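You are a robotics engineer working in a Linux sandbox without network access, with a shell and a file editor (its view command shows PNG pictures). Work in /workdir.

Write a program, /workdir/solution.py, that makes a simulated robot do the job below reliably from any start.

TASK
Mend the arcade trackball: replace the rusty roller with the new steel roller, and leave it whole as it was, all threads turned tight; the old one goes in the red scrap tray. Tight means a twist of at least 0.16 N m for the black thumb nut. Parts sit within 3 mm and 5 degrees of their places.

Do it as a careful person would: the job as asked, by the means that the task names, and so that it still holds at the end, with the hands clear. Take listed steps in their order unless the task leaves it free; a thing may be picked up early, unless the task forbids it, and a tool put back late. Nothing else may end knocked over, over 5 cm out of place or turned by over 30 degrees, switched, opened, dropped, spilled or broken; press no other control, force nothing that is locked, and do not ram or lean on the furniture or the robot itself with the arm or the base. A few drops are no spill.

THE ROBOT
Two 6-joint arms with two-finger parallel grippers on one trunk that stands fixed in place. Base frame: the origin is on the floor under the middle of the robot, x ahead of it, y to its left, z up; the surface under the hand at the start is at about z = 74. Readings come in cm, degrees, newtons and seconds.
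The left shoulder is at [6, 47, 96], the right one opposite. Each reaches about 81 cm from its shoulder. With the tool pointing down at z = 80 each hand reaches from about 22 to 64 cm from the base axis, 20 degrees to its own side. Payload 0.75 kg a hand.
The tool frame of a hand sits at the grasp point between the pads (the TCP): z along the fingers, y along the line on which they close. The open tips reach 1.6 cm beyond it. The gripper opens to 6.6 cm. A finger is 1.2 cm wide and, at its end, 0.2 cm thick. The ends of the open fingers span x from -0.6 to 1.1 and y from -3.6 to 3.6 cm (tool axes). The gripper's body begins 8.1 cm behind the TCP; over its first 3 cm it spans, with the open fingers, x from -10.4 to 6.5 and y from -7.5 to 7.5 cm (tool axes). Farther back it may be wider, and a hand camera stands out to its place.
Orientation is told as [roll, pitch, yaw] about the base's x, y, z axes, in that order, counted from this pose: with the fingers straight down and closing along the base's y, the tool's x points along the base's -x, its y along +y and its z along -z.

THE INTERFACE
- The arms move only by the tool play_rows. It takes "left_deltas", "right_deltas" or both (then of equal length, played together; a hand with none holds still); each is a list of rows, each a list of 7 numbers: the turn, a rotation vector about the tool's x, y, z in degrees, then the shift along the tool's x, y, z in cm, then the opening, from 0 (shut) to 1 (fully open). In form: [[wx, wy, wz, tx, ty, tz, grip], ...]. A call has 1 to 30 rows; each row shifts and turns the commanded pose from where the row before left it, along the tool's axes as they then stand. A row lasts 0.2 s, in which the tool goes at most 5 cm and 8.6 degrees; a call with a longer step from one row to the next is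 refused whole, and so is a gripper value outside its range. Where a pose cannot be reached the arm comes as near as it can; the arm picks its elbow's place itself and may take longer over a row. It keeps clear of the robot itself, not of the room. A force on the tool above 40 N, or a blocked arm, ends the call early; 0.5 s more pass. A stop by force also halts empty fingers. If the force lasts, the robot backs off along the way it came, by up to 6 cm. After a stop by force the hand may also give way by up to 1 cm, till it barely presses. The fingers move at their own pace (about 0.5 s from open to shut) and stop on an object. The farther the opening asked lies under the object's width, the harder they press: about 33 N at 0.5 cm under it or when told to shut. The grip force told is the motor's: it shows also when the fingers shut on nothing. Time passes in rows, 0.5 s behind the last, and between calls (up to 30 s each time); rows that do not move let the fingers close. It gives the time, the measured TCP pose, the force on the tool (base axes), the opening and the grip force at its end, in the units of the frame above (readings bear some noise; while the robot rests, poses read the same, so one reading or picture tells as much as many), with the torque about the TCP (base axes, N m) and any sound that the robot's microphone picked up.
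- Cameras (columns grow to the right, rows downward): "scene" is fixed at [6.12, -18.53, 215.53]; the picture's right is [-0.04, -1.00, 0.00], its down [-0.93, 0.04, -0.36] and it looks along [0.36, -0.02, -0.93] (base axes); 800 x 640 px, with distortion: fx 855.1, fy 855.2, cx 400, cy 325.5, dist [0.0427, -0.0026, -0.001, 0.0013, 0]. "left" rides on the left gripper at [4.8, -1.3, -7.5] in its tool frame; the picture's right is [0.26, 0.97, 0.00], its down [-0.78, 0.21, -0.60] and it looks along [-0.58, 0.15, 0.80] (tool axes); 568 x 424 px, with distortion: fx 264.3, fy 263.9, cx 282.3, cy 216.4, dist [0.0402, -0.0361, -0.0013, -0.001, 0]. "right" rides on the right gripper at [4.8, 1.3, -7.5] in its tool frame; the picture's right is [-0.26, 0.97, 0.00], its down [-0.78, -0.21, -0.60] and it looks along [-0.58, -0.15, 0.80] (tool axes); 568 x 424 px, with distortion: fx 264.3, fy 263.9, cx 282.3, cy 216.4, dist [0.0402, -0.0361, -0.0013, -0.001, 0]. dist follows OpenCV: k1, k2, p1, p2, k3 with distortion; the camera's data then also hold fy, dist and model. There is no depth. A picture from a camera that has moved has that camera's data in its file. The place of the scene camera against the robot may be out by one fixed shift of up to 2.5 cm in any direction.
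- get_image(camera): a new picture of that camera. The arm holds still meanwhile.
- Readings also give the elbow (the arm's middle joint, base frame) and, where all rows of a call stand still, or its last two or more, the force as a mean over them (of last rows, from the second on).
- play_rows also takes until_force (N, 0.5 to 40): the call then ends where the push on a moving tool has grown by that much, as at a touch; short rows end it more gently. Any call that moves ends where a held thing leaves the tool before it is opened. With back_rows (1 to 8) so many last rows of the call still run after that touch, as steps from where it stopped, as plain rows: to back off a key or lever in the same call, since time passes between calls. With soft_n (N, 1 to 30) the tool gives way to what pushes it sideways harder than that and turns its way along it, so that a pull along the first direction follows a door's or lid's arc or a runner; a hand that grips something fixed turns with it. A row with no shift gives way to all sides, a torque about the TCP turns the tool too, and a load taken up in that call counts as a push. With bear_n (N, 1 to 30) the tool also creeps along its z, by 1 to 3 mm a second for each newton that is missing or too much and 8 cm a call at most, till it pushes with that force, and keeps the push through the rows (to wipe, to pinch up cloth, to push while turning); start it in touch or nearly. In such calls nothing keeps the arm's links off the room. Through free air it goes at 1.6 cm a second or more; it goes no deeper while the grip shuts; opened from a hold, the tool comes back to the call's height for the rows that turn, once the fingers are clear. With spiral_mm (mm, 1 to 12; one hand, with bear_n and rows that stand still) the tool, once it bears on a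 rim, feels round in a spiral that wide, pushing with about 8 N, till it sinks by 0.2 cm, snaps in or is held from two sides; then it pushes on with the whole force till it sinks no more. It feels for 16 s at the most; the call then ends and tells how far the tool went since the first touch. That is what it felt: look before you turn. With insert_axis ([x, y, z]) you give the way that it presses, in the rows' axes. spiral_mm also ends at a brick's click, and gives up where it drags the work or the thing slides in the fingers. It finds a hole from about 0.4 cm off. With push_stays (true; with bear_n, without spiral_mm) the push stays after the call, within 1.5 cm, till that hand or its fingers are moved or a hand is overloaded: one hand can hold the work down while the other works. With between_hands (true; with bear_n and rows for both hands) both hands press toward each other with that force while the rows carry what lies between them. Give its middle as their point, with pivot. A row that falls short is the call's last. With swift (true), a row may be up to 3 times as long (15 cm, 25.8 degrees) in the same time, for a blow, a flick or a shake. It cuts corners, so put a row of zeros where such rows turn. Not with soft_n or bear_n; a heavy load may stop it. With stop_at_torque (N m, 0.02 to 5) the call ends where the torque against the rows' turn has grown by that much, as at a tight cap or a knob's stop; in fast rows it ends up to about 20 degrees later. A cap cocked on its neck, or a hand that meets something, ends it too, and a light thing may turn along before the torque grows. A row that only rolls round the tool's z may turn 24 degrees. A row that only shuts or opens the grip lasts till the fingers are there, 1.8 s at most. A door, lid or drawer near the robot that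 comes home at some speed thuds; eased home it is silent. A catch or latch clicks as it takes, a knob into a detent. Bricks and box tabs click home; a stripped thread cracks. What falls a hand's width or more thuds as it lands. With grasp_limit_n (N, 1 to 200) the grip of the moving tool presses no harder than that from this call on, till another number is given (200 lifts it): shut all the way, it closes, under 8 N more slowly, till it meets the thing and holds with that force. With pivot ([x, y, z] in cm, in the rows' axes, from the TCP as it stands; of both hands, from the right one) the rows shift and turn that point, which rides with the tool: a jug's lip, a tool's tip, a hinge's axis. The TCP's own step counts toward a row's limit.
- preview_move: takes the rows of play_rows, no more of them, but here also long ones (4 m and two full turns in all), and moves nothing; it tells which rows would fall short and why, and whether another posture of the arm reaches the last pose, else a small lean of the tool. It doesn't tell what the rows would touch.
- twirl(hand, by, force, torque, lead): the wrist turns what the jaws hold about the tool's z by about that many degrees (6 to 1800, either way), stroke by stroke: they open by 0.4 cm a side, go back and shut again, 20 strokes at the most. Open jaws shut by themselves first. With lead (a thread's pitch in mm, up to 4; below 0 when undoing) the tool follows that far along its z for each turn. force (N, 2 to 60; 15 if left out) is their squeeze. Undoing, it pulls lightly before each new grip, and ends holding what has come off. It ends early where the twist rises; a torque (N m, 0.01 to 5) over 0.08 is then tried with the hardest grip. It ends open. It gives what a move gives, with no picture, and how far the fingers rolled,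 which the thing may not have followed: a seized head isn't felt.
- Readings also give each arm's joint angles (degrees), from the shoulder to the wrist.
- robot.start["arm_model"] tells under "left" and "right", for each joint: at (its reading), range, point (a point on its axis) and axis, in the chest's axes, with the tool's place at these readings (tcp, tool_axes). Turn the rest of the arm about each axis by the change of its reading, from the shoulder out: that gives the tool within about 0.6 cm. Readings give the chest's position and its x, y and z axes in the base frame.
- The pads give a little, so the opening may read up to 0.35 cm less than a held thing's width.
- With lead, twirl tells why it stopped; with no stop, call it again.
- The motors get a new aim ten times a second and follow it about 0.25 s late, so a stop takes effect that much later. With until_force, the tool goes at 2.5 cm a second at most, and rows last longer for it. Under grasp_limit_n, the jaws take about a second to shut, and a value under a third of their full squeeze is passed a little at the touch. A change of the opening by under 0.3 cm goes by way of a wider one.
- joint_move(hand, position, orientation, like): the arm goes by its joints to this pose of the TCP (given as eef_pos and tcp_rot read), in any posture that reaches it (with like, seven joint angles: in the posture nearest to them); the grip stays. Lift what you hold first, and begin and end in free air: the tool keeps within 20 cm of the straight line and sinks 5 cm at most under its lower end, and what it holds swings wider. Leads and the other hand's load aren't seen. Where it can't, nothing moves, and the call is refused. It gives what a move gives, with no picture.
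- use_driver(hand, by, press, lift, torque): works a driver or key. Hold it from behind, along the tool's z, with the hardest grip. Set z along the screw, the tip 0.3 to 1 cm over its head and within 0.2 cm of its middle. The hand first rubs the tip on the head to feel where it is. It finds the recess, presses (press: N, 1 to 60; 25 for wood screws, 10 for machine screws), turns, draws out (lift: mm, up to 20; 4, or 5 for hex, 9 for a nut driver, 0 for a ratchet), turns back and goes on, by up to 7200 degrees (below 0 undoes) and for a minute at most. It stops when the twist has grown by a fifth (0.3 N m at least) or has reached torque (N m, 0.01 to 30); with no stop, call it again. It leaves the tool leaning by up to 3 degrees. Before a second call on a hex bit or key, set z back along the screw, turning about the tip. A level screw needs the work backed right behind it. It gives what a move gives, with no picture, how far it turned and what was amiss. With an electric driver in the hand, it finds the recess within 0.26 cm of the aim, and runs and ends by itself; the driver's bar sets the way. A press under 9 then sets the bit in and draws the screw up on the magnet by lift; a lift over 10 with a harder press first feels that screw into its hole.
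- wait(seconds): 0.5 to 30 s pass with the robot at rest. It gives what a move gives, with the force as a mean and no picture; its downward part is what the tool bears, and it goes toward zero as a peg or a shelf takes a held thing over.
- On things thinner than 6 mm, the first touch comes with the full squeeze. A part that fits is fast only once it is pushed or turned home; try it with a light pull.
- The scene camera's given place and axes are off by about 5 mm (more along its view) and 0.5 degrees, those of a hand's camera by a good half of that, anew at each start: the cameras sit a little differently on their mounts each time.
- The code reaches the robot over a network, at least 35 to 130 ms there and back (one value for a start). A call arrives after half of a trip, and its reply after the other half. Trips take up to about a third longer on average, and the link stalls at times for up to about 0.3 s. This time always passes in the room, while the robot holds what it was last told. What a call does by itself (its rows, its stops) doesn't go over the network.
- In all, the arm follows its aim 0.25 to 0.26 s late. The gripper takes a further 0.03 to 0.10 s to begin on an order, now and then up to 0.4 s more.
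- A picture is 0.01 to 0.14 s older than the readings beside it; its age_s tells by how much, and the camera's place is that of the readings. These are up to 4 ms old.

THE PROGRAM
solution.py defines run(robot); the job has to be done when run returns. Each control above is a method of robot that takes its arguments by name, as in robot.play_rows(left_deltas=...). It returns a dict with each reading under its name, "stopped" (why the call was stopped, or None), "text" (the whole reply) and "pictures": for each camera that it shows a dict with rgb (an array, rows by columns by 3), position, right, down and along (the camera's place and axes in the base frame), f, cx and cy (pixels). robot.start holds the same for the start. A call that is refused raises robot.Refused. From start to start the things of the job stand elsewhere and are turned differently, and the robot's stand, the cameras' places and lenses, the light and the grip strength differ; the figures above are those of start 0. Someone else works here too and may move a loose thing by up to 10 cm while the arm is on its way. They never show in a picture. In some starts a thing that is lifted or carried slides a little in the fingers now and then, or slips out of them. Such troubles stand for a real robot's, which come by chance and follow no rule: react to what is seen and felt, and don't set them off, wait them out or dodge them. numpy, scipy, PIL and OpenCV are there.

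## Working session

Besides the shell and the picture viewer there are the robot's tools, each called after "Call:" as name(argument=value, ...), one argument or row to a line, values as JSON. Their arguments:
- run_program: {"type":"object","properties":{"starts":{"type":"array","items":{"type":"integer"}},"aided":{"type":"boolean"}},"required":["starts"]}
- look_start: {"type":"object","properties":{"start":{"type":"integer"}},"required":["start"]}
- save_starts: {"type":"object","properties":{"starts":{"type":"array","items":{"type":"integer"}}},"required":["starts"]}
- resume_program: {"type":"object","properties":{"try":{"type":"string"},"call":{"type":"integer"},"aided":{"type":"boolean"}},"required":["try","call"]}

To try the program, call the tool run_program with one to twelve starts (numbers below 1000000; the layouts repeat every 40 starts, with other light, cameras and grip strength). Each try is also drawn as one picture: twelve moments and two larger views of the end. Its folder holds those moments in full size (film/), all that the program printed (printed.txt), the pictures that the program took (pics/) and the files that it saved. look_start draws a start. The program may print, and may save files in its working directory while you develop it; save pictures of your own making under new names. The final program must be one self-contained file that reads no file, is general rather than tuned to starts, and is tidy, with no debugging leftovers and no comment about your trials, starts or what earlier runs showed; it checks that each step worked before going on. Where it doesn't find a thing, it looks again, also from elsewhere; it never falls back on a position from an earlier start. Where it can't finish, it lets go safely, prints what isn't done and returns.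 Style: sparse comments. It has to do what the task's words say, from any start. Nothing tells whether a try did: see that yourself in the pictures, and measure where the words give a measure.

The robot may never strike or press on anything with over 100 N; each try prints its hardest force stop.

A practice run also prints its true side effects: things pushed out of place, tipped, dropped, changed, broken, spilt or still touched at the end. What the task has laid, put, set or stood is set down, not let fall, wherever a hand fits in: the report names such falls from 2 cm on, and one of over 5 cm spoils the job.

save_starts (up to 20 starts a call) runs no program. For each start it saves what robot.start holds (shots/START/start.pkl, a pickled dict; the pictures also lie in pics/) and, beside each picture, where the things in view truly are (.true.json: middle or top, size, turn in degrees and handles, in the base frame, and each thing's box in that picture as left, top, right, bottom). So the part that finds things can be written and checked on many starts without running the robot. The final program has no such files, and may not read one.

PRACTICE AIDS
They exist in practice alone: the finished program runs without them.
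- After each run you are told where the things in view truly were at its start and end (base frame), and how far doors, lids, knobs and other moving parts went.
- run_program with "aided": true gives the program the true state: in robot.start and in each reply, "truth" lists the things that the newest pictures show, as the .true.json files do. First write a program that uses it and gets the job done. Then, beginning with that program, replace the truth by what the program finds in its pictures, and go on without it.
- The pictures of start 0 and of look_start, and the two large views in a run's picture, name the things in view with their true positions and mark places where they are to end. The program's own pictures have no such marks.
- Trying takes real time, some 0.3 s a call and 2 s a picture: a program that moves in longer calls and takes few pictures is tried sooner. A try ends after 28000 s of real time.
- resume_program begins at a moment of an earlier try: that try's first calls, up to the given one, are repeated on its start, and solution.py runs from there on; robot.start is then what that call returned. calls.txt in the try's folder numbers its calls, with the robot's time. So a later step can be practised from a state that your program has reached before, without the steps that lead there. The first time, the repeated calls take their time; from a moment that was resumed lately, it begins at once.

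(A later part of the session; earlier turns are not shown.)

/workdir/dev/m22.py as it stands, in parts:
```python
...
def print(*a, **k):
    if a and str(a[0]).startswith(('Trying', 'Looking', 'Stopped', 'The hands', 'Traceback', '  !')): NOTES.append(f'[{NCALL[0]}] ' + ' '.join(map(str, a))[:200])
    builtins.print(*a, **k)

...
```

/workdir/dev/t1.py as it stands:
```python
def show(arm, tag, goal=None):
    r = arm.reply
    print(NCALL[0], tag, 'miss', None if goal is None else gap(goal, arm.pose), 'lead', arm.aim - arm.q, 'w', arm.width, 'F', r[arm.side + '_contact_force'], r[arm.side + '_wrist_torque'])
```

View /workdir/pics/m.png

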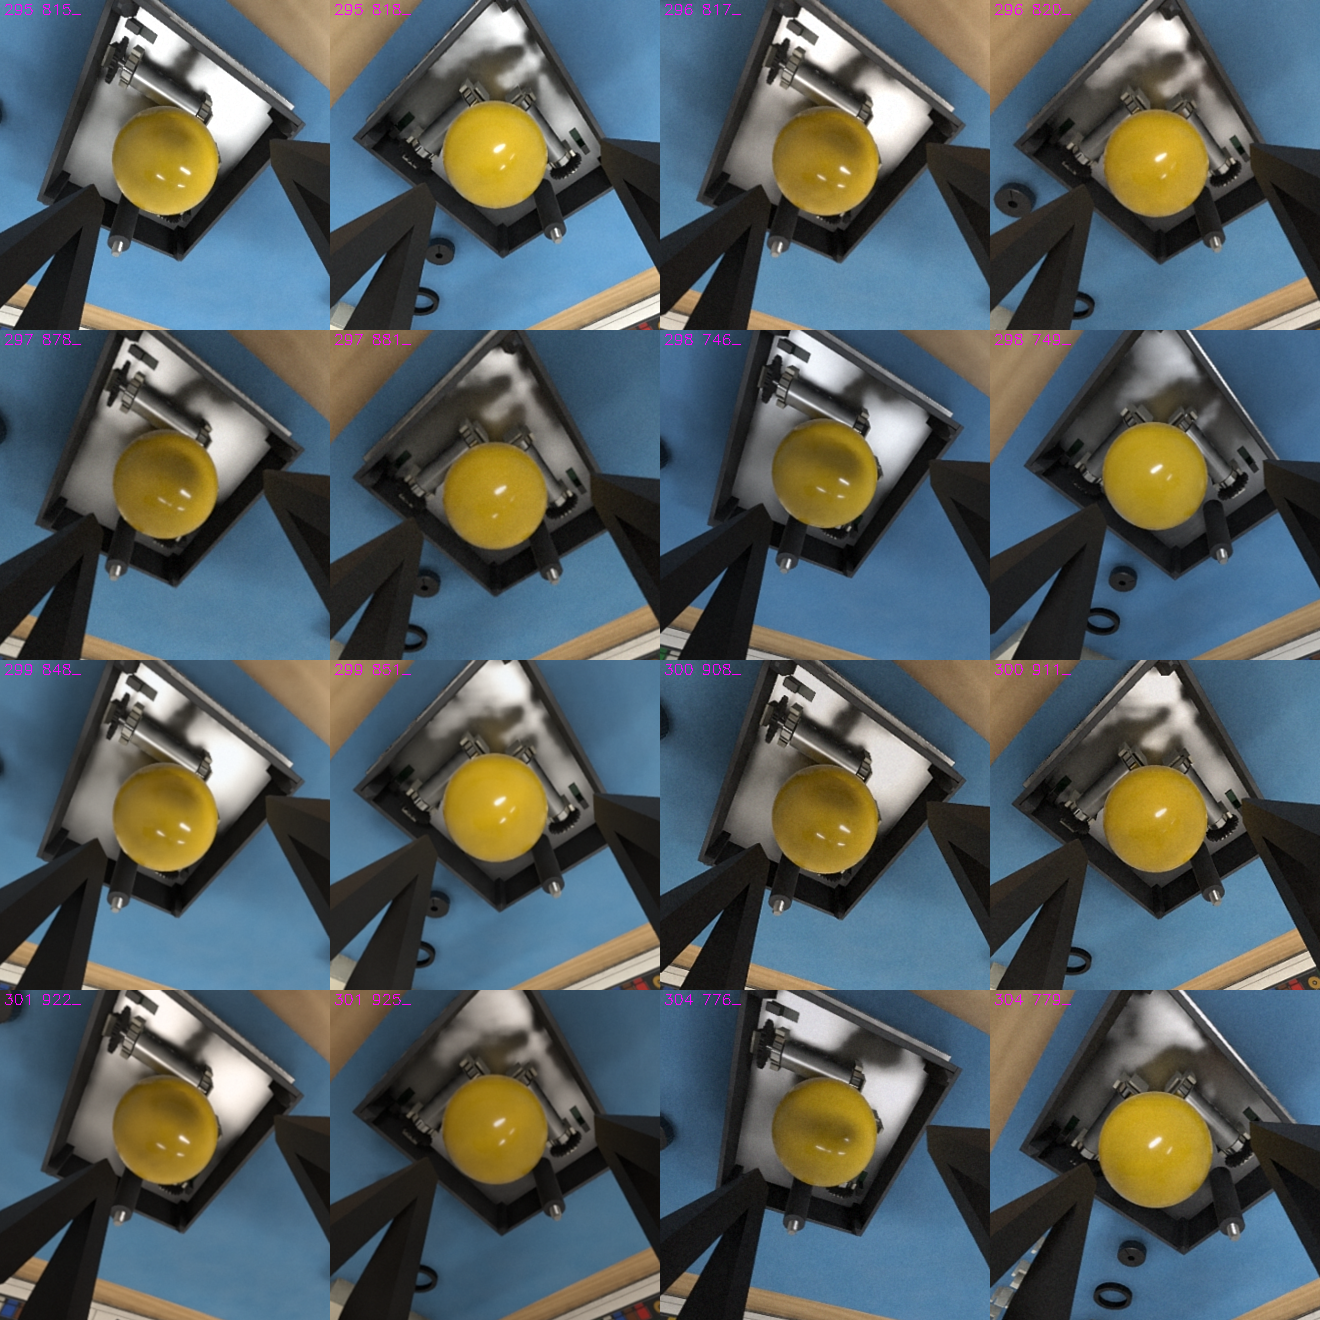

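Call:
run_program(
  starts=[305,307,309,310,311,312,314,316],
)

```text
start 305: the program ran to its end; ended at 2108 s after 1393 calls; force stops 0; side effects: none; picture: runs/053_start305/film.png
truly, at the start (base frame, cm): new steel roller middle [40.6, -29.7, 75.7], turned 87.0 degrees; large yellow ball middle [46.0, -4.0, 79.6], turned -90.0 degrees; cream trackball cover middle [46.8, -4.0, 80.7], turned -90.0 degrees; black thumb nut middle [51.6, -4.0, 82.0], turned -90.0 degrees; red scrap tray top [47.5, 27.0, 75.2], turned -90.0 degrees; arcade trackball housing middle [46.9, -4.0, 78.3], turned -90.0 degrees; red scrap tray middle [47.5, 27.0, 76.0], turned -90.0 degrees; blue work board middle [53.5, -4.0, 75.4], turned -90.0 degrees
truly, at the end (base frame, cm): steel roller middle [47.9, -1.8, 77.1], turned 0.0 degrees; large yellow ball middle [46.0, -4.3, 79.6], turned -89.0 degrees; cream trackball cover middle [46.9, -4.4, 80.7], turned -90.0 degrees; black thumb nut middle [51.6, -4.4, 82.0], turned -128.0 degrees; rusty roller middle [47.5, 26.6, 76.1], turned -90.0 degrees; red scrap tray top [47.5, 27.0, 75.2], turned -90.0 degrees; red trackball ball middle [48.9, 47.6, 76.4], turned 21.0 degrees; small white dish middle [48.9, 47.6, 75.0], turned 21.0 degrees; red scrap tray middle [47.5, 27.0, 76.0], turned -90.0 degrees
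Done: find the parts
Done: take off the thumb nut
Done: take off the cover
Done: take out the ball
Done: put the rusty roller in the scrap tray
Done: seat the new roller
Done: seat the ball
Done: seat the cover
The twist on the thumb nut reads 0.29 N m.
The twist on the thumb nut reads 0.42 N m.
Done: screw the thumb nut tight
Done: slide the trackball back to its place

start 307: the program ran to its end; ended at 1983 s after 1249 calls; force stops 0; side effects: none; picture: runs/053_start307/film.png
truly, at the start (base frame, cm): new steel roller middle [44.5, -27.4, 75.7], turned -156.0 degrees; large yellow ball middle [46.0, -4.0, 79.6], turned -90.0 degrees; cream trackball cover middle [46.8, -4.0, 80.7], turned -90.0 degrees; black thumb nut middle [51.6, -4.0, 82.0], turned -90.0 degrees; red scrap tray top [47.5, 27.0, 75.2], turned -90.0 degrees; red scrap tray middle [47.5, 27.0, 76.0], turned -90.0 degrees; arcade trackball housing middle [46.9, -4.0, 78.3], turned -90.0 degrees; blue work board middle [53.5, -4.0, 75.4], turned -90.0 degrees
truly, at the end (base frame, cm): new steel roller middle [43.5, -5.9, 77.1], turned -91.0 degrees; steel roller middle [48.0, -1.6, 77.1], turned -1.0 degrees; large yellow ball middle [46.1, -4.1, 79.6], turned -90.0 degrees; cream trackball cover middle [46.9, -4.1, 80.7], turned -91.0 degrees; black thumb nut middle [51.7, -4.2, 82.0], turned -31.0 degrees; rusty roller middle [47.6, 26.7, 76.1], turned -90.0 degrees; red scrap tray top [47.5, 27.0, 75.2], turned -90.0 degrees; red trackball ball middle [48.6, 49.8, 76.4], turned 22.0 degrees; red scrap tray middle [47.5, 27.0, 76.0], turned -90.0 degrees; small white dish middle [48.6, 49.8, 75.0], turned 22.0 degrees
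Done: find the parts
Done: take off the thumb nut
Done: take off the cover
Done: take out the ball
Done: put the rusty roller in the scrap tray
Done: seat the new roller
Done: seat the ball
Done: seat the cover
The twist on the thumb nut reads 0.40 N m.
The twist on the thumb nut reads 0.27 N m.
Done: screw the thumb nut tight
Done: slide the trackball back to its place

start 309: the program ran to its end; ended at 2214 s after 1433 calls; force stops 0; side effects: none; picture: runs/053_start309/film.png
truly, at the start (base frame, cm): new steel roller middle [42.1, -30.3, 75.7], turned -177.0 degrees; large yellow ball middle [46.0, -4.0, 79.6], turned -90.0 degrees; cream trackball cover middle [46.8, -4.0, 80.7], turned -90.0 degrees; black thumb nut middle [51.6, -4.0, 82.0], turned -90.0 degrees; red scrap tray top [47.5, 27.0, 75.2], turned -90.0 degrees; arcade trackball housing middle [46.9, -4.0, 78.3], turned -90.0 degrees; blue work board middle [53.5, -4.0, 75.4], turned -90.0 degrees; red scrap tray middle [47.5, 27.0, 76.0], turned -90.0 degrees
truly, at the end (base frame, cm): large yellow ball middle [45.8, -4.2, 79.6], turned -88.0 degrees; cream trackball cover middle [46.7, -4.3, 80.7], turned -91.0 degrees; black thumb nut middle [51.4, -4.3, 82.0], turned -25.0 degrees; rusty roller middle [47.4, 26.6, 76.1], turned -90.0 degrees; red scrap tray top [47.5, 27.0, 75.2], turned -90.0 degrees; red scrap tray middle [47.5, 27.0, 76.0], turned -90.0 degrees; red trackball ball middle [50.0, 53.5, 76.4], turned -31.0 degrees; small white dish middle [50.0, 53.5, 75.0], turned -31.0 degrees
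Done: find the parts
Done: take off the thumb nut
Done: take off the cover
Done: take out the ball
Done: put the rusty roller in the scrap tray
Done: seat the new roller
Done: seat the ball
Done: seat the cover
The twist on the thumb nut reads 0.40 N m.
The twist on the thumb nut reads 0.30 N m.
Done: screw the thumb nut tight
Done: slide the trackball back to its place

start 310: the program ran to its end; ended at 2073 s after 1285 calls; force stops 0; side effects: none; picture: runs/053_start310/film.png
truly, at the start (base frame, cm): new steel roller middle [59.1, -16.5, 75.7], turned 109.0 degrees; large yellow ball middle [46.0, -9.0, 79.6], turned -90.0 degrees; cream trackball cover middle [46.8, -9.0, 80.7], turned -90.0 degrees; black thumb nut middle [51.6, -9.0, 82.0], turned -90.0 degrees; red scrap tray top [47.5, 22.0, 75.2], turned -90.0 degrees; red scrap tray middle [47.5, 22.0, 76.0], turned -90.0 degrees; arcade trackball housing middle [46.9, -9.0, 78.3], turned -90.0 degrees; blue work board middle [53.5, -9.0, 75.4], turned -90.0 degrees; red trackball ball middle [46.7, 44.5, 76.4], turned 15.0 degrees; small white dish middle [46.7, 44.5, 75.0], turned 15.0 degrees
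truly, at the end (base frame, cm): new steel roller middle [43.2, -10.6, 77.1], turned -90.0 degrees; steel roller middle [47.6, -6.3, 77.1], turned 0.0 degrees; large yellow ball middle [45.7, -8.8, 79.6], turned -88.0 degrees; cream trackball cover middle [46.6, -8.8, 80.7], turned -89.0 degrees; black thumb nut middle [51.4, -8.8, 82.0], turned -29.0 degrees; rusty roller middle [47.5, 21.7, 76.1], turned -89.0 degrees; red scrap tray top [47.5, 22.0, 75.2], turned -90.0 degrees; red trackball ball middle [46.7, 44.5, 76.4], turned 15.0 degrees; small white dish middle [46.7, 44.5, 75.0], turned 15.0 degrees; red scrap tray middle [47.5, 22.0, 76.0], turned -90.0 degrees
Done: find the parts
Done: take off the thumb nut
Done: take off the cover
Done: take out the ball
Done: put the rusty roller in the scrap tray
Done: seat the new roller
Done: seat the ball
Done: seat the cover
The twist on the thumb nut reads 0.37 N m.
The twist on the thumb nut reads 0.28 N m.
Done: screw the thumb nut tight
Done: slide the trackball back to its place

start 311: the program ran to its end; ended at 2338 s after 1493 calls; force stops 0; side effects: none; picture: runs/053_start311/film.png
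truly, at the start (base frame, cm): new steel roller middle [61.7, -25.7, 75.7], turned 162.0 degrees; large yellow ball middle [51.0, -14.0, 79.6], turned -90.0 degrees; cream trackball cover middle [51.8, -14.0, 80.7], turned -90.0 degrees; black thumb nut middle [56.6, -14.0, 82.0], turned -90.0 degrees; red scrap tray top [52.5, 17.0, 75.2], turned -90.0 degrees; red scrap tray middle [52.5, 17.0, 76.0], turned -90.0 degrees; arcade trackball housing middle [51.9, -14.0, 78.3], turned -90.0 degrees; blue work board middle [58.5, -14.0, 75.4], turned -90.0 degrees; red trackball ball middle [51.6, 37.2, 76.4], turned 31.0 degrees; small white dish middle [51.6, 37.2, 75.0], turned 31.0 degrees
truly, at the end (base frame, cm): new steel roller middle [48.6, -15.9, 77.1], turned -90.0 degrees; steel roller middle [53.0, -11.6, 77.1], turned 0.0 degrees; large yellow ball middle [51.2, -14.1, 79.6], turned -78.0 degrees; cream trackball cover middle [52.0, -14.2, 80.7], turned -90.0 degrees; black thumb nut middle [56.8, -14.1, 82.0], turned -100.0 degrees; rusty roller middle [52.4, 16.6, 76.1], turned -92.0 degrees; red scrap tray top [52.5, 17.0, 75.2], turned -90.0 degrees; red trackball ball middle [51.6, 37.2, 76.4], turned 31.0 degrees; small white dish middle [51.6, 37.2, 75.0], turned 31.0 degrees
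Done: find the parts
Done: take off the thumb nut
Done: take off the cover
Done: take out the ball
Trying again, because the rusty roller slipped out of the fingers.
Done: put the rusty roller in the scrap tray
Done: seat the new roller
Done: seat the ball
Done: seat the cover
The twist on the thumb nut reads 0.00 N m.
The twist on the thumb nut reads 0.39 N m.
The twist on the thumb nut reads 0.37 N m.
Done: screw the thumb nut tight
Done: slide the trackball back to its place

start 312: the program ran to its end; ended at 2148 s after 1386 calls; force stops 0; side effects: none; picture: runs/053_start312/film.png
truly, at the start (base frame, cm): new steel roller middle [40.4, -26.8, 75.5], turned -167.0 degrees; large yellow ball middle [46.0, -4.0, 79.6], turned -90.0 degrees; cream trackball cover middle [46.8, -4.0, 80.7], turned -90.0 degrees; black thumb nut middle [51.6, -4.0, 82.0], turned -90.0 degrees; red scrap tray top [47.5, 27.0, 75.2], turned -90.0 degrees; arcade trackball housing middle [46.9, -4.0, 78.3], turned -90.0 degrees; red scrap tray middle [47.5, 27.0, 76.0], turned -90.0 degrees; blue work board middle [53.5, -4.0, 75.4], turned -90.0 degrees
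truly, at the end (base frame, cm): new steel roller middle [43.4, -5.7, 77.1], turned -90.0 degrees; steel roller middle [47.7, -1.3, 77.1], turned 0.0 degrees; large yellow ball middle [45.9, -3.8, 79.6], turned -87.0 degrees; cream trackball cover middle [46.7, -3.8, 80.7], turned -90.0 degrees; black thumb nut middle [51.5, -3.8, 82.0], turned -31.0 degrees; rusty roller middle [47.5, 26.7, 76.1], turned -91.0 degrees; red scrap tray top [47.5, 27.0, 75.2], turned -90.0 degrees; red scrap tray middle [47.5, 27.0, 76.0], turned -90.0 degrees
Done: find the parts
Done: take off the thumb nut
Done: take off the cover
Done: take out the ball
Done: put the rusty roller in the scrap tray
Done: seat the new roller
Done: seat the ball
Trying again, because the cover slipped out of the fingers.
Done: seat the cover
The twist on the thumb nut reads 0.44 N m.
The twist on the thumb nut reads 0.54 N m.
Done: screw the thumb nut tight
Done: slide the trackball back to its place

start 314: the program ran to its end; ended at 2127 s after 1318 calls; force stops 0; side effects: none; picture: runs/053_start314/film.png
truly, at the start (base frame, cm): new steel roller middle [52.8, -25.8, 75.7], turned -175.0 degrees; large yellow ball middle [46.0, -4.0, 79.6], turned -90.0 degrees; cream trackball cover middle [46.8, -4.0, 80.7], turned -90.0 degrees; black thumb nut middle [51.6, -4.0, 82.0], turned -90.0 degrees; red scrap tray top [47.5, 27.0, 75.2], turned -90.0 degrees; arcade trackball housing middle [46.9, -4.0, 78.3], turned -90.0 degrees; blue work board middle [53.5, -4.0, 75.4], turned -90.0 degrees; red scrap tray middle [47.5, 27.0, 76.0], turned -90.0 degrees
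truly, at the end (base frame, cm): new steel roller middle [43.6, -5.8, 77.1], turned -90.0 degrees; steel roller middle [47.9, -1.4, 77.1], turned 0.0 degrees; large yellow ball middle [46.1, -4.0, 79.6], turned 0.0 degrees; cream trackball cover middle [46.9, -4.0, 80.7], turned -90.0 degrees; black thumb nut middle [51.7, -4.0, 82.0], turned 26.0 degrees; rusty roller middle [47.5, 26.7, 76.1], turned -90.0 degrees; red scrap tray top [47.5, 27.0, 75.2], turned -90.0 degrees; red scrap tray middle [47.5, 27.0, 76.0], turned -90.0 degrees
Done: find the parts
Done: take off the thumb nut
Done: take off the cover
Done: take out the ball
Done: put the rusty roller in the scrap tray
Done: seat the new roller
Done: seat the ball
Done: seat the cover
The twist on the thumb nut reads 0.44 N m.
The twist on the thumb nut reads 0.44 N m.
Done: screw the thumb nut tight
Done: slide the trackball back to its place

start 316: the program ran to its end; ended at 1927 s after 1233 calls; force stops 0; side effects: none; picture: runs/053_start316/film.png
truly, at the start (base frame, cm): new steel roller middle [57.4, -2.7, 75.7], turned -108.0 degrees; large yellow ball middle [46.0, -9.0, 79.6], turned -90.0 degrees; cream trackball cover middle [46.8, -9.0, 80.7], turned -90.0 degrees; black thumb nut middle [51.6, -9.0, 82.0], turned -90.0 degrees; red scrap tray top [47.5, 22.0, 75.2], turned -90.0 degrees; arcade trackball housing middle [46.9, -9.0, 78.3], turned -90.0 degrees; blue work board middle [53.5, -9.0, 75.4], turned -90.0 degrees; red scrap tray middle [47.5, 22.0, 76.0], turned -90.0 degrees
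truly, at the end (base frame, cm): new steel roller middle [43.1, -10.6, 77.1], turned -90.0 degrees; steel roller middle [47.4, -6.3, 77.1], turned 0.0 degrees; large yellow ball middle [45.6, -8.8, 79.6], turned -80.0 degrees; cream trackball cover middle [46.5, -8.8, 80.7], turned -90.0 degrees; black thumb nut middle [51.2, -8.8, 82.0], turned 73.0 degrees; rusty roller middle [47.5, 21.7, 76.1], turned -90.0 degrees; red scrap tray top [47.5, 22.0, 75.2], turned -90.0 degrees; red scrap tray middle [47.5, 22.0, 76.0], turned -90.0 degrees
Done: find the parts
Done: take off the thumb nut
Done: take off the cover
Done: take out the ball
Done: put the rusty roller in the scrap tray
Done: seat the new roller
Done: seat the ball
Done: seat the cover
The twist on the thumb nut reads 0.33 N m.
The twist on the thumb nut reads 0.39 N m.
Done: screw the thumb nut tight
Done: slide the trackball back to its place
```

```bash
cd /workdir && python3 dev/last_open.py 053_start305 053_start309 && cmp solution.py final_v1.py && cmp solution.py runs/053_start316/solution.py && echo same; grep -n "open(\|truth\|pickle\|imwrite\|imread" solution.py; for r in runs/049_* runs/05[0-3]_*; do echo "$(basename $r) done=$(grep -c '^Done' $r/printed.txt) twist=$(grep twist $r/printed.txt | tail -2 | grep -o '[0-9]\.[0-9]*' | tr '\n' ' ') $(grep -v '^Done\|twist' $r/printed.txt | sed 's/Trying again, because //' | tr '\n' ' ')"; done
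```

```text
same
595:# Spread of the unknowns between readings and truth: joint zeros, the arm's foot, the tool.
049_start200 done=10 twist=0.35 0.39  
049_start202 done=10 twist=0.38 0.41  the thumb nut is not where it was. 
049_start209 done=10 twist=0.31 0.42  the thumb nut slipped out of the fingers. 
049_start213 done=10 twist=0.40 0.40  
049_start222 done=10 twist=0.35 0.39  
049_start228 done=10 twist=0.27 0.40  
049_start235 done=10 twist=0.26 0.39  
049_start239 done=10 twist=0.33 0.45  
050_start241 done=10 twist=0.41 0.41  
050_start243 done=10 twist=0.30 0.42  
050_start244 done=10 twist=0.29 0.42  
050_start245 done=10 twist=0.48 0.40  
050_start246 done=10 twist=0.39 0.42  
050_start247 done=10 twist=0.28 0.39  
050_start248 done=10 twist=0.42 0.39  
050_start250 done=10 twist=0.46 0.46  
051_start291 done=10 twist=0.41 0.45  
051_start292 done=10 twist=0.39 0.44  
051_start294 done=10 twist=0.40 0.41  the new roller slipped out of the fingers. 
051_start303 done=10 twist=0.27 0.41  
051_start306 done=10 twist=0.39 0.43  
051_start313 done=10 twist=0.31 0.42  
051_start317 done=10 twist=0.42 0.42  the rusty roller slipped out of the fingers. the rusty roller is not where it was. the rusty roller is not where it was. the rusty roller is not where it was. 
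051_start318 done=10 twist=0.40 0.41  
052_start295 done=10 twist=0.44 0.46  
052_start296 done=10 twist=0.32 0.44  
052_start297 done=10 twist=0.28 0.36  
052_start298 done=10 twist=0.36 0.39  
052_start299 done=10 twist=0.37 0.39  
052_start300 done=10 twist=0.36 0.32  
052_start301 done=10 twist=0.36 0.41  
052_start304 done=10 twist=0.38 0.28  
053_start305 done=10 twist=0.29 0.42  
053_start307 done=10 twist=0.40 0.27  
053_start309 done=10 twist=0.40 0.30  
053_start310 done=10 twist=0.37 0.28  
053_start311 done=10 twist=0.39 0.37  the rusty roller slipped out of the fingers. 
053_start312 done=10 twist=0.44 0.54  the cover slipped out of the fingers. 
053_start314 done=10 twist=0.44 0.44  
053_start316 done=10 twist=0.33 0.39  
```

View /workdir/pics/m.png

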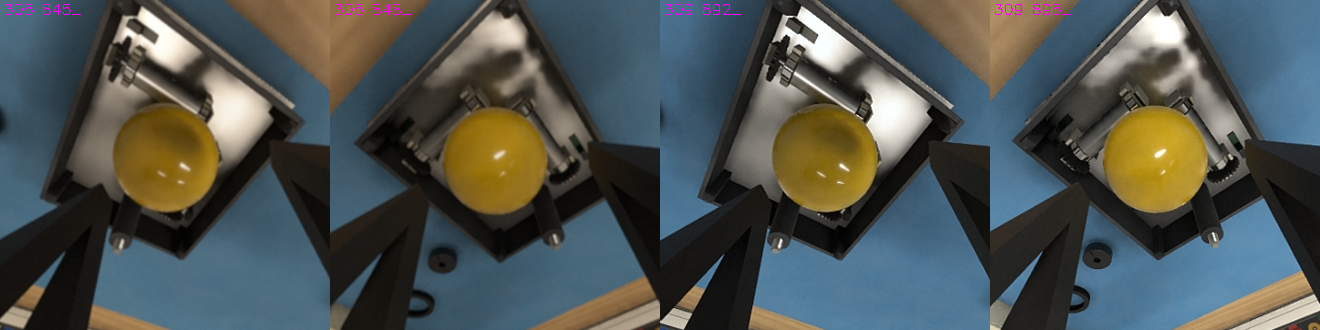

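View /workdir/runs/053_start312/film.png

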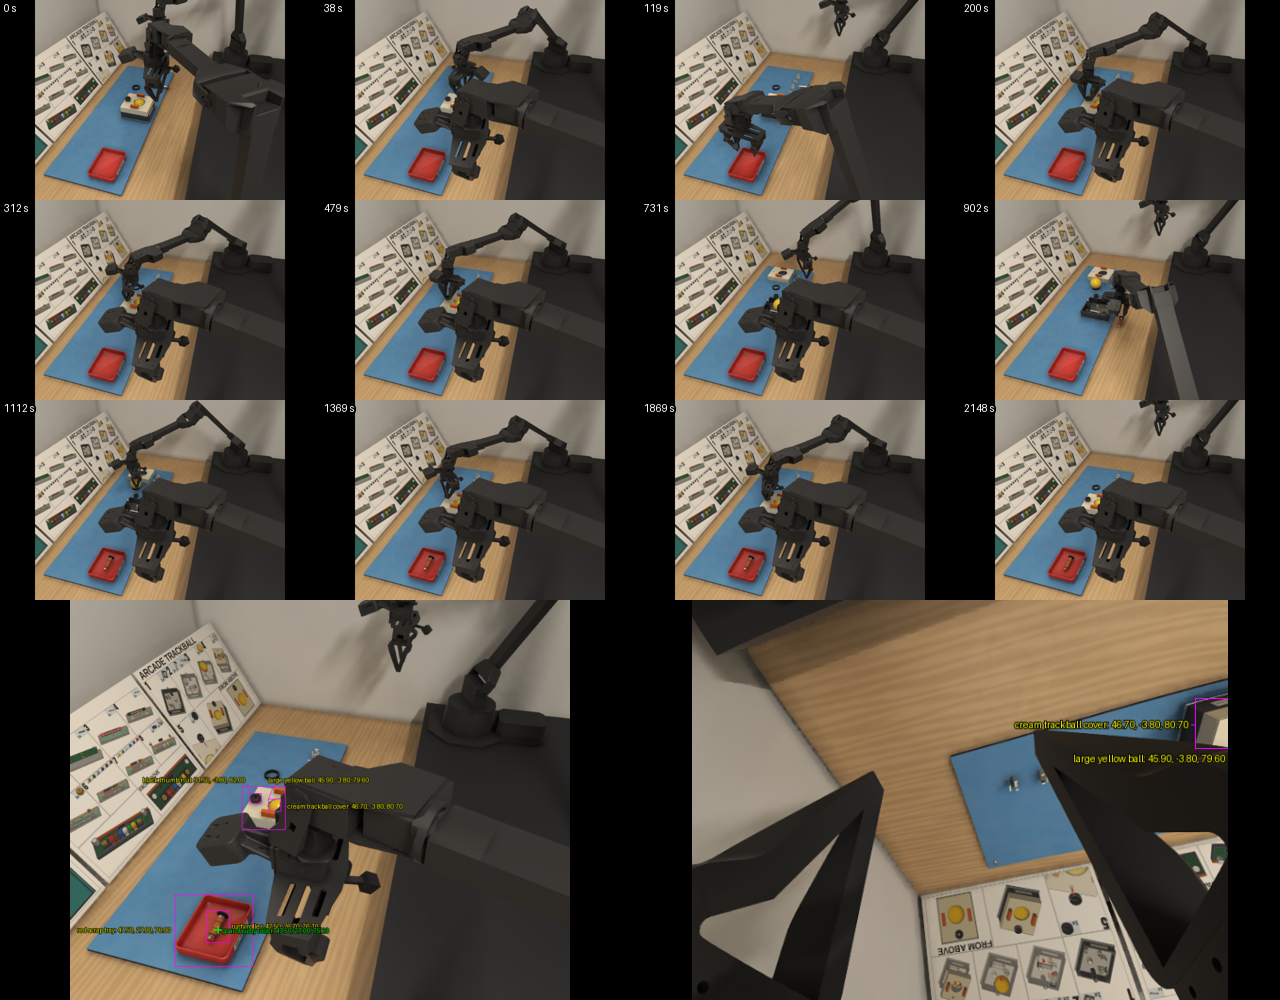

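View /workdir/runs/053_start316/film.png

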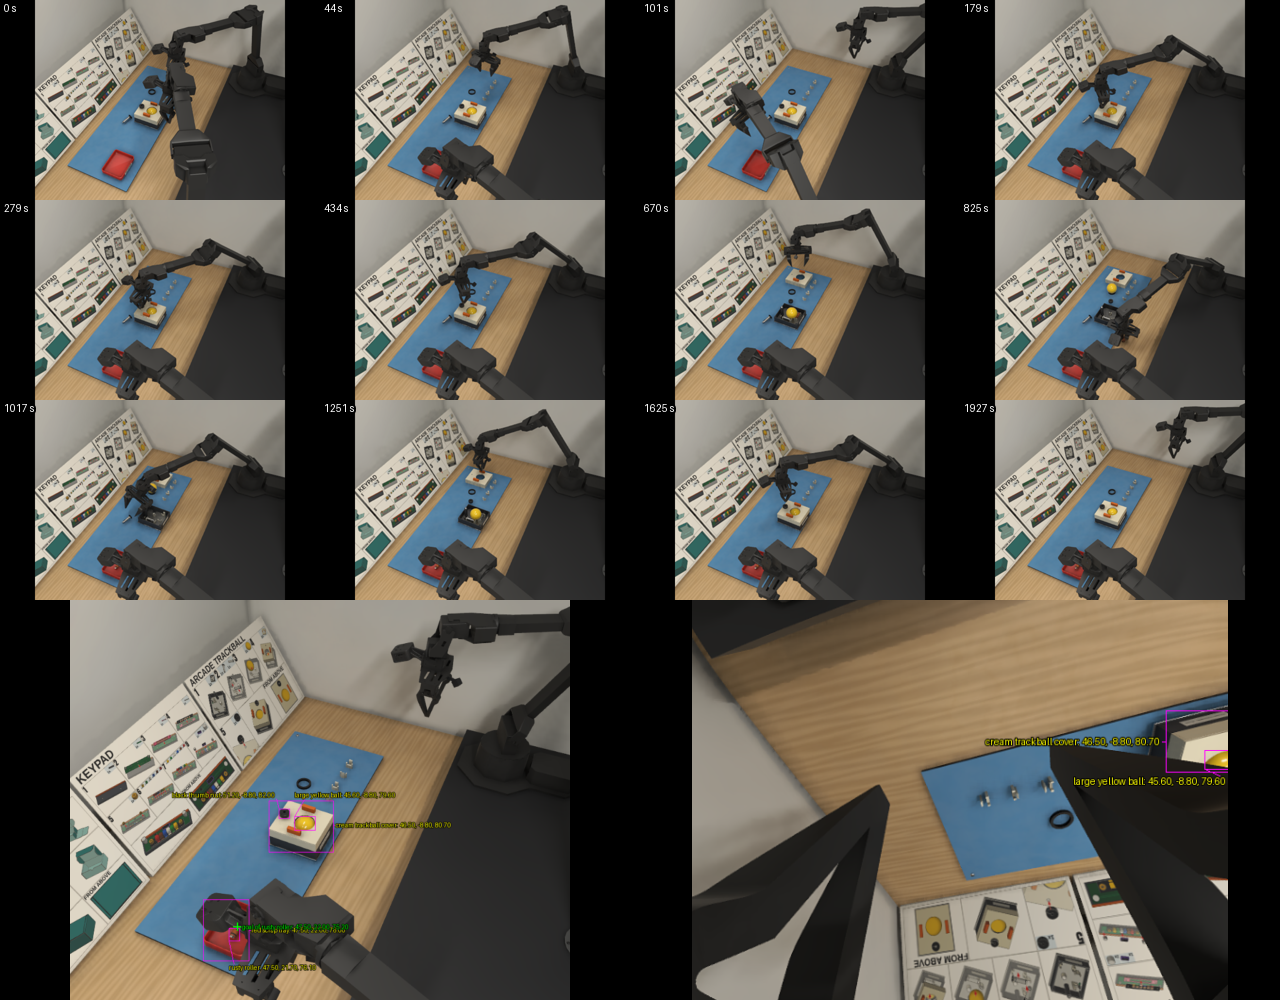

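```bash
cd /workdir && ls; ls src dev runs/053_start316/film; cat dev/mk.py; ls shots | head -3; python3 -c "
import json,glob
f=sorted(glob.glob('shots/*/pics/*scene*.true.json'))[:1] or sorted(glob.glob('shots/*/*scene*.true.json'))[:1]
print(f); print(open(f[0]).read()[:3500])"; ls *.md *.txt 2>/dev/null
```

```text
dev
final_v1.py
pics
runs
shots
solution.py
src
src_v1
src_v2
src_v3
src_v4
start0
dev:
a3.py
a4.py
a5.py
a6.py
base0.py
col1.py
cov1.pkl
cov1.py
d1.py
d2.py
d3.py
d4.py
d5.py
d6.py
dbg.py
drop.py
e1.py
e2.py
e3.py
ed.py
fake.py
fing.pkl
fing1.py
fing2.py
h1.py
hooks.py
id1.py
kin1.py
kin2.py
kin3.py
kin4.py
last_open.py
m1.py
m10.py
m11.py
m12.py
m13.py
m14.py
m2.py
m20.py
m21.py
m22.py
m23.py
m24.py
m3.py
m4.py
m5.py
m6.py
m7.py
m8.py
m9.py
mk.py
mont.py
mount.pkl
moves.py
n1.py
n2.py
n3.py
n4.py
n5.py
n6.py
n7.py
n8.py
o.py
refind.py
stat.py
t1.py
tq.py
ts.py
ts2.py
v0.py

runs/053_start316/film:
00_0s.png
01_44s.png
02_101s.png
03_179s.png
04_279s.png
05_434s.png
06_670s.png
07_825s.png
08_1017s.png
09_1251s.png
10_1625s.png
11_1927s.png

src:
a_geom.py
b_parts.py
c_vision.py
d_arm.py
e_bench.py
f_job.py
import sys, glob, pickle, base64
main = sys.argv[1]
s = ''.join(open(f).read() for f in sorted(glob.glob('src/[a-z]_*.py'))) + open('dev/dbg.py').read() + open('dev/t1.py').read() + open('dev/hooks.py').read()
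if len(sys.argv) > 2:
    L = pickle.load(open(sorted(glob.glob(f'runs/{sys.argv[2]}*/log.pkl'), key=len)[0], 'rb'))
    st = dict(arms=L['arms'], model=L['start']['arm_model'], extra=L.get('extra'))
    s += f"\nimport base64\nSTATE = pickle.loads(base64.b64decode({base64.b64encode(pickle.dumps(st))!r}))\n"
    s += '''
def resume(robot):
    robot.start.setdefault('arm_model', STATE['model'])
    arms = Arm(robot, 'right'), Arm(robot, 'left')
    for a in arms:
        for k, v in STATE['arms'][a.side].items(): setattr(a, k, v)
        a.opening = 0 if robot.start[a.side + '_grasp_force'] > 3 else a.width
    return arms
'''
open('solution.py', 'w').write(s + open(f'dev/{main}.py').read())
0
1
10
['shots/0/pics/000_scene.true.json']
{"time_s": 0.0, "things": [{"name": "new steel roller", "centre": [52.2, -38.3, 75.7], "size": [5.6, 2.3, 2.3], "yaw": -55.0, "tilt": 9, "foot_top_z": [74.2, 77.2], "box": [479, 346, 509, 371]}, {"name": "large yellow ball", "centre": [51.0, -14.0, 79.6], "size": [5.7, 5.7, 5.7], "yaw": -90.0, "tilt": 0, "foot_top_z": [76.7, 82.5], "box": [332, 349, 364, 378]}, {"name": "cream trackball cover", "centre": [51.9, -14.0, 80.7], "size": [11.0, 12.7, 4.2], "yaw": -90.0, "tilt": 0, "foot_top_z": [78.6, 82.8], "box": [314, 321, 382, 401]}, {"name": "black thumb nut", "centre": [56.6, -14.0, 82.0], "size": [2.6, 2.5, 1.4], "yaw": -90.0, "tilt": 0, "foot_top_z": [81.3, 82.7], "box": [339, 321, 355, 338]}, {"name": "red scrap tray", "top": [52.5, 17.0, 75.2], "size": [11.4, 9.4], "yaw": -90.0}, {"name": "red scrap tray", "centre": [52.5, 17.0, 76.0], "size": [12.0, 10.0, 2.5], "yaw": -90.0, "tilt": 0, "foot_top_z": [74.8, 77.3], "box": [126, 340, 204, 402]}, {"name": "arcade trackball housing", "centre": [51.9, -14.0, 78.3], "size": [11.6, 13.3, 7.1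], "yaw": -90.0, "tilt": 0, "foot_top_z": [74.8, 81.9], "box": [316, 328, 384, 409]}, {"name": "blue work board", "centre": [58.5, -14.0, 75.4], "size": [80.0, 30.0, 2.9], "yaw": -90.0, "tilt": 0, "foot_top_z": [74.0, 76.9], "box": [112, 248, 588, 425]}]}
```

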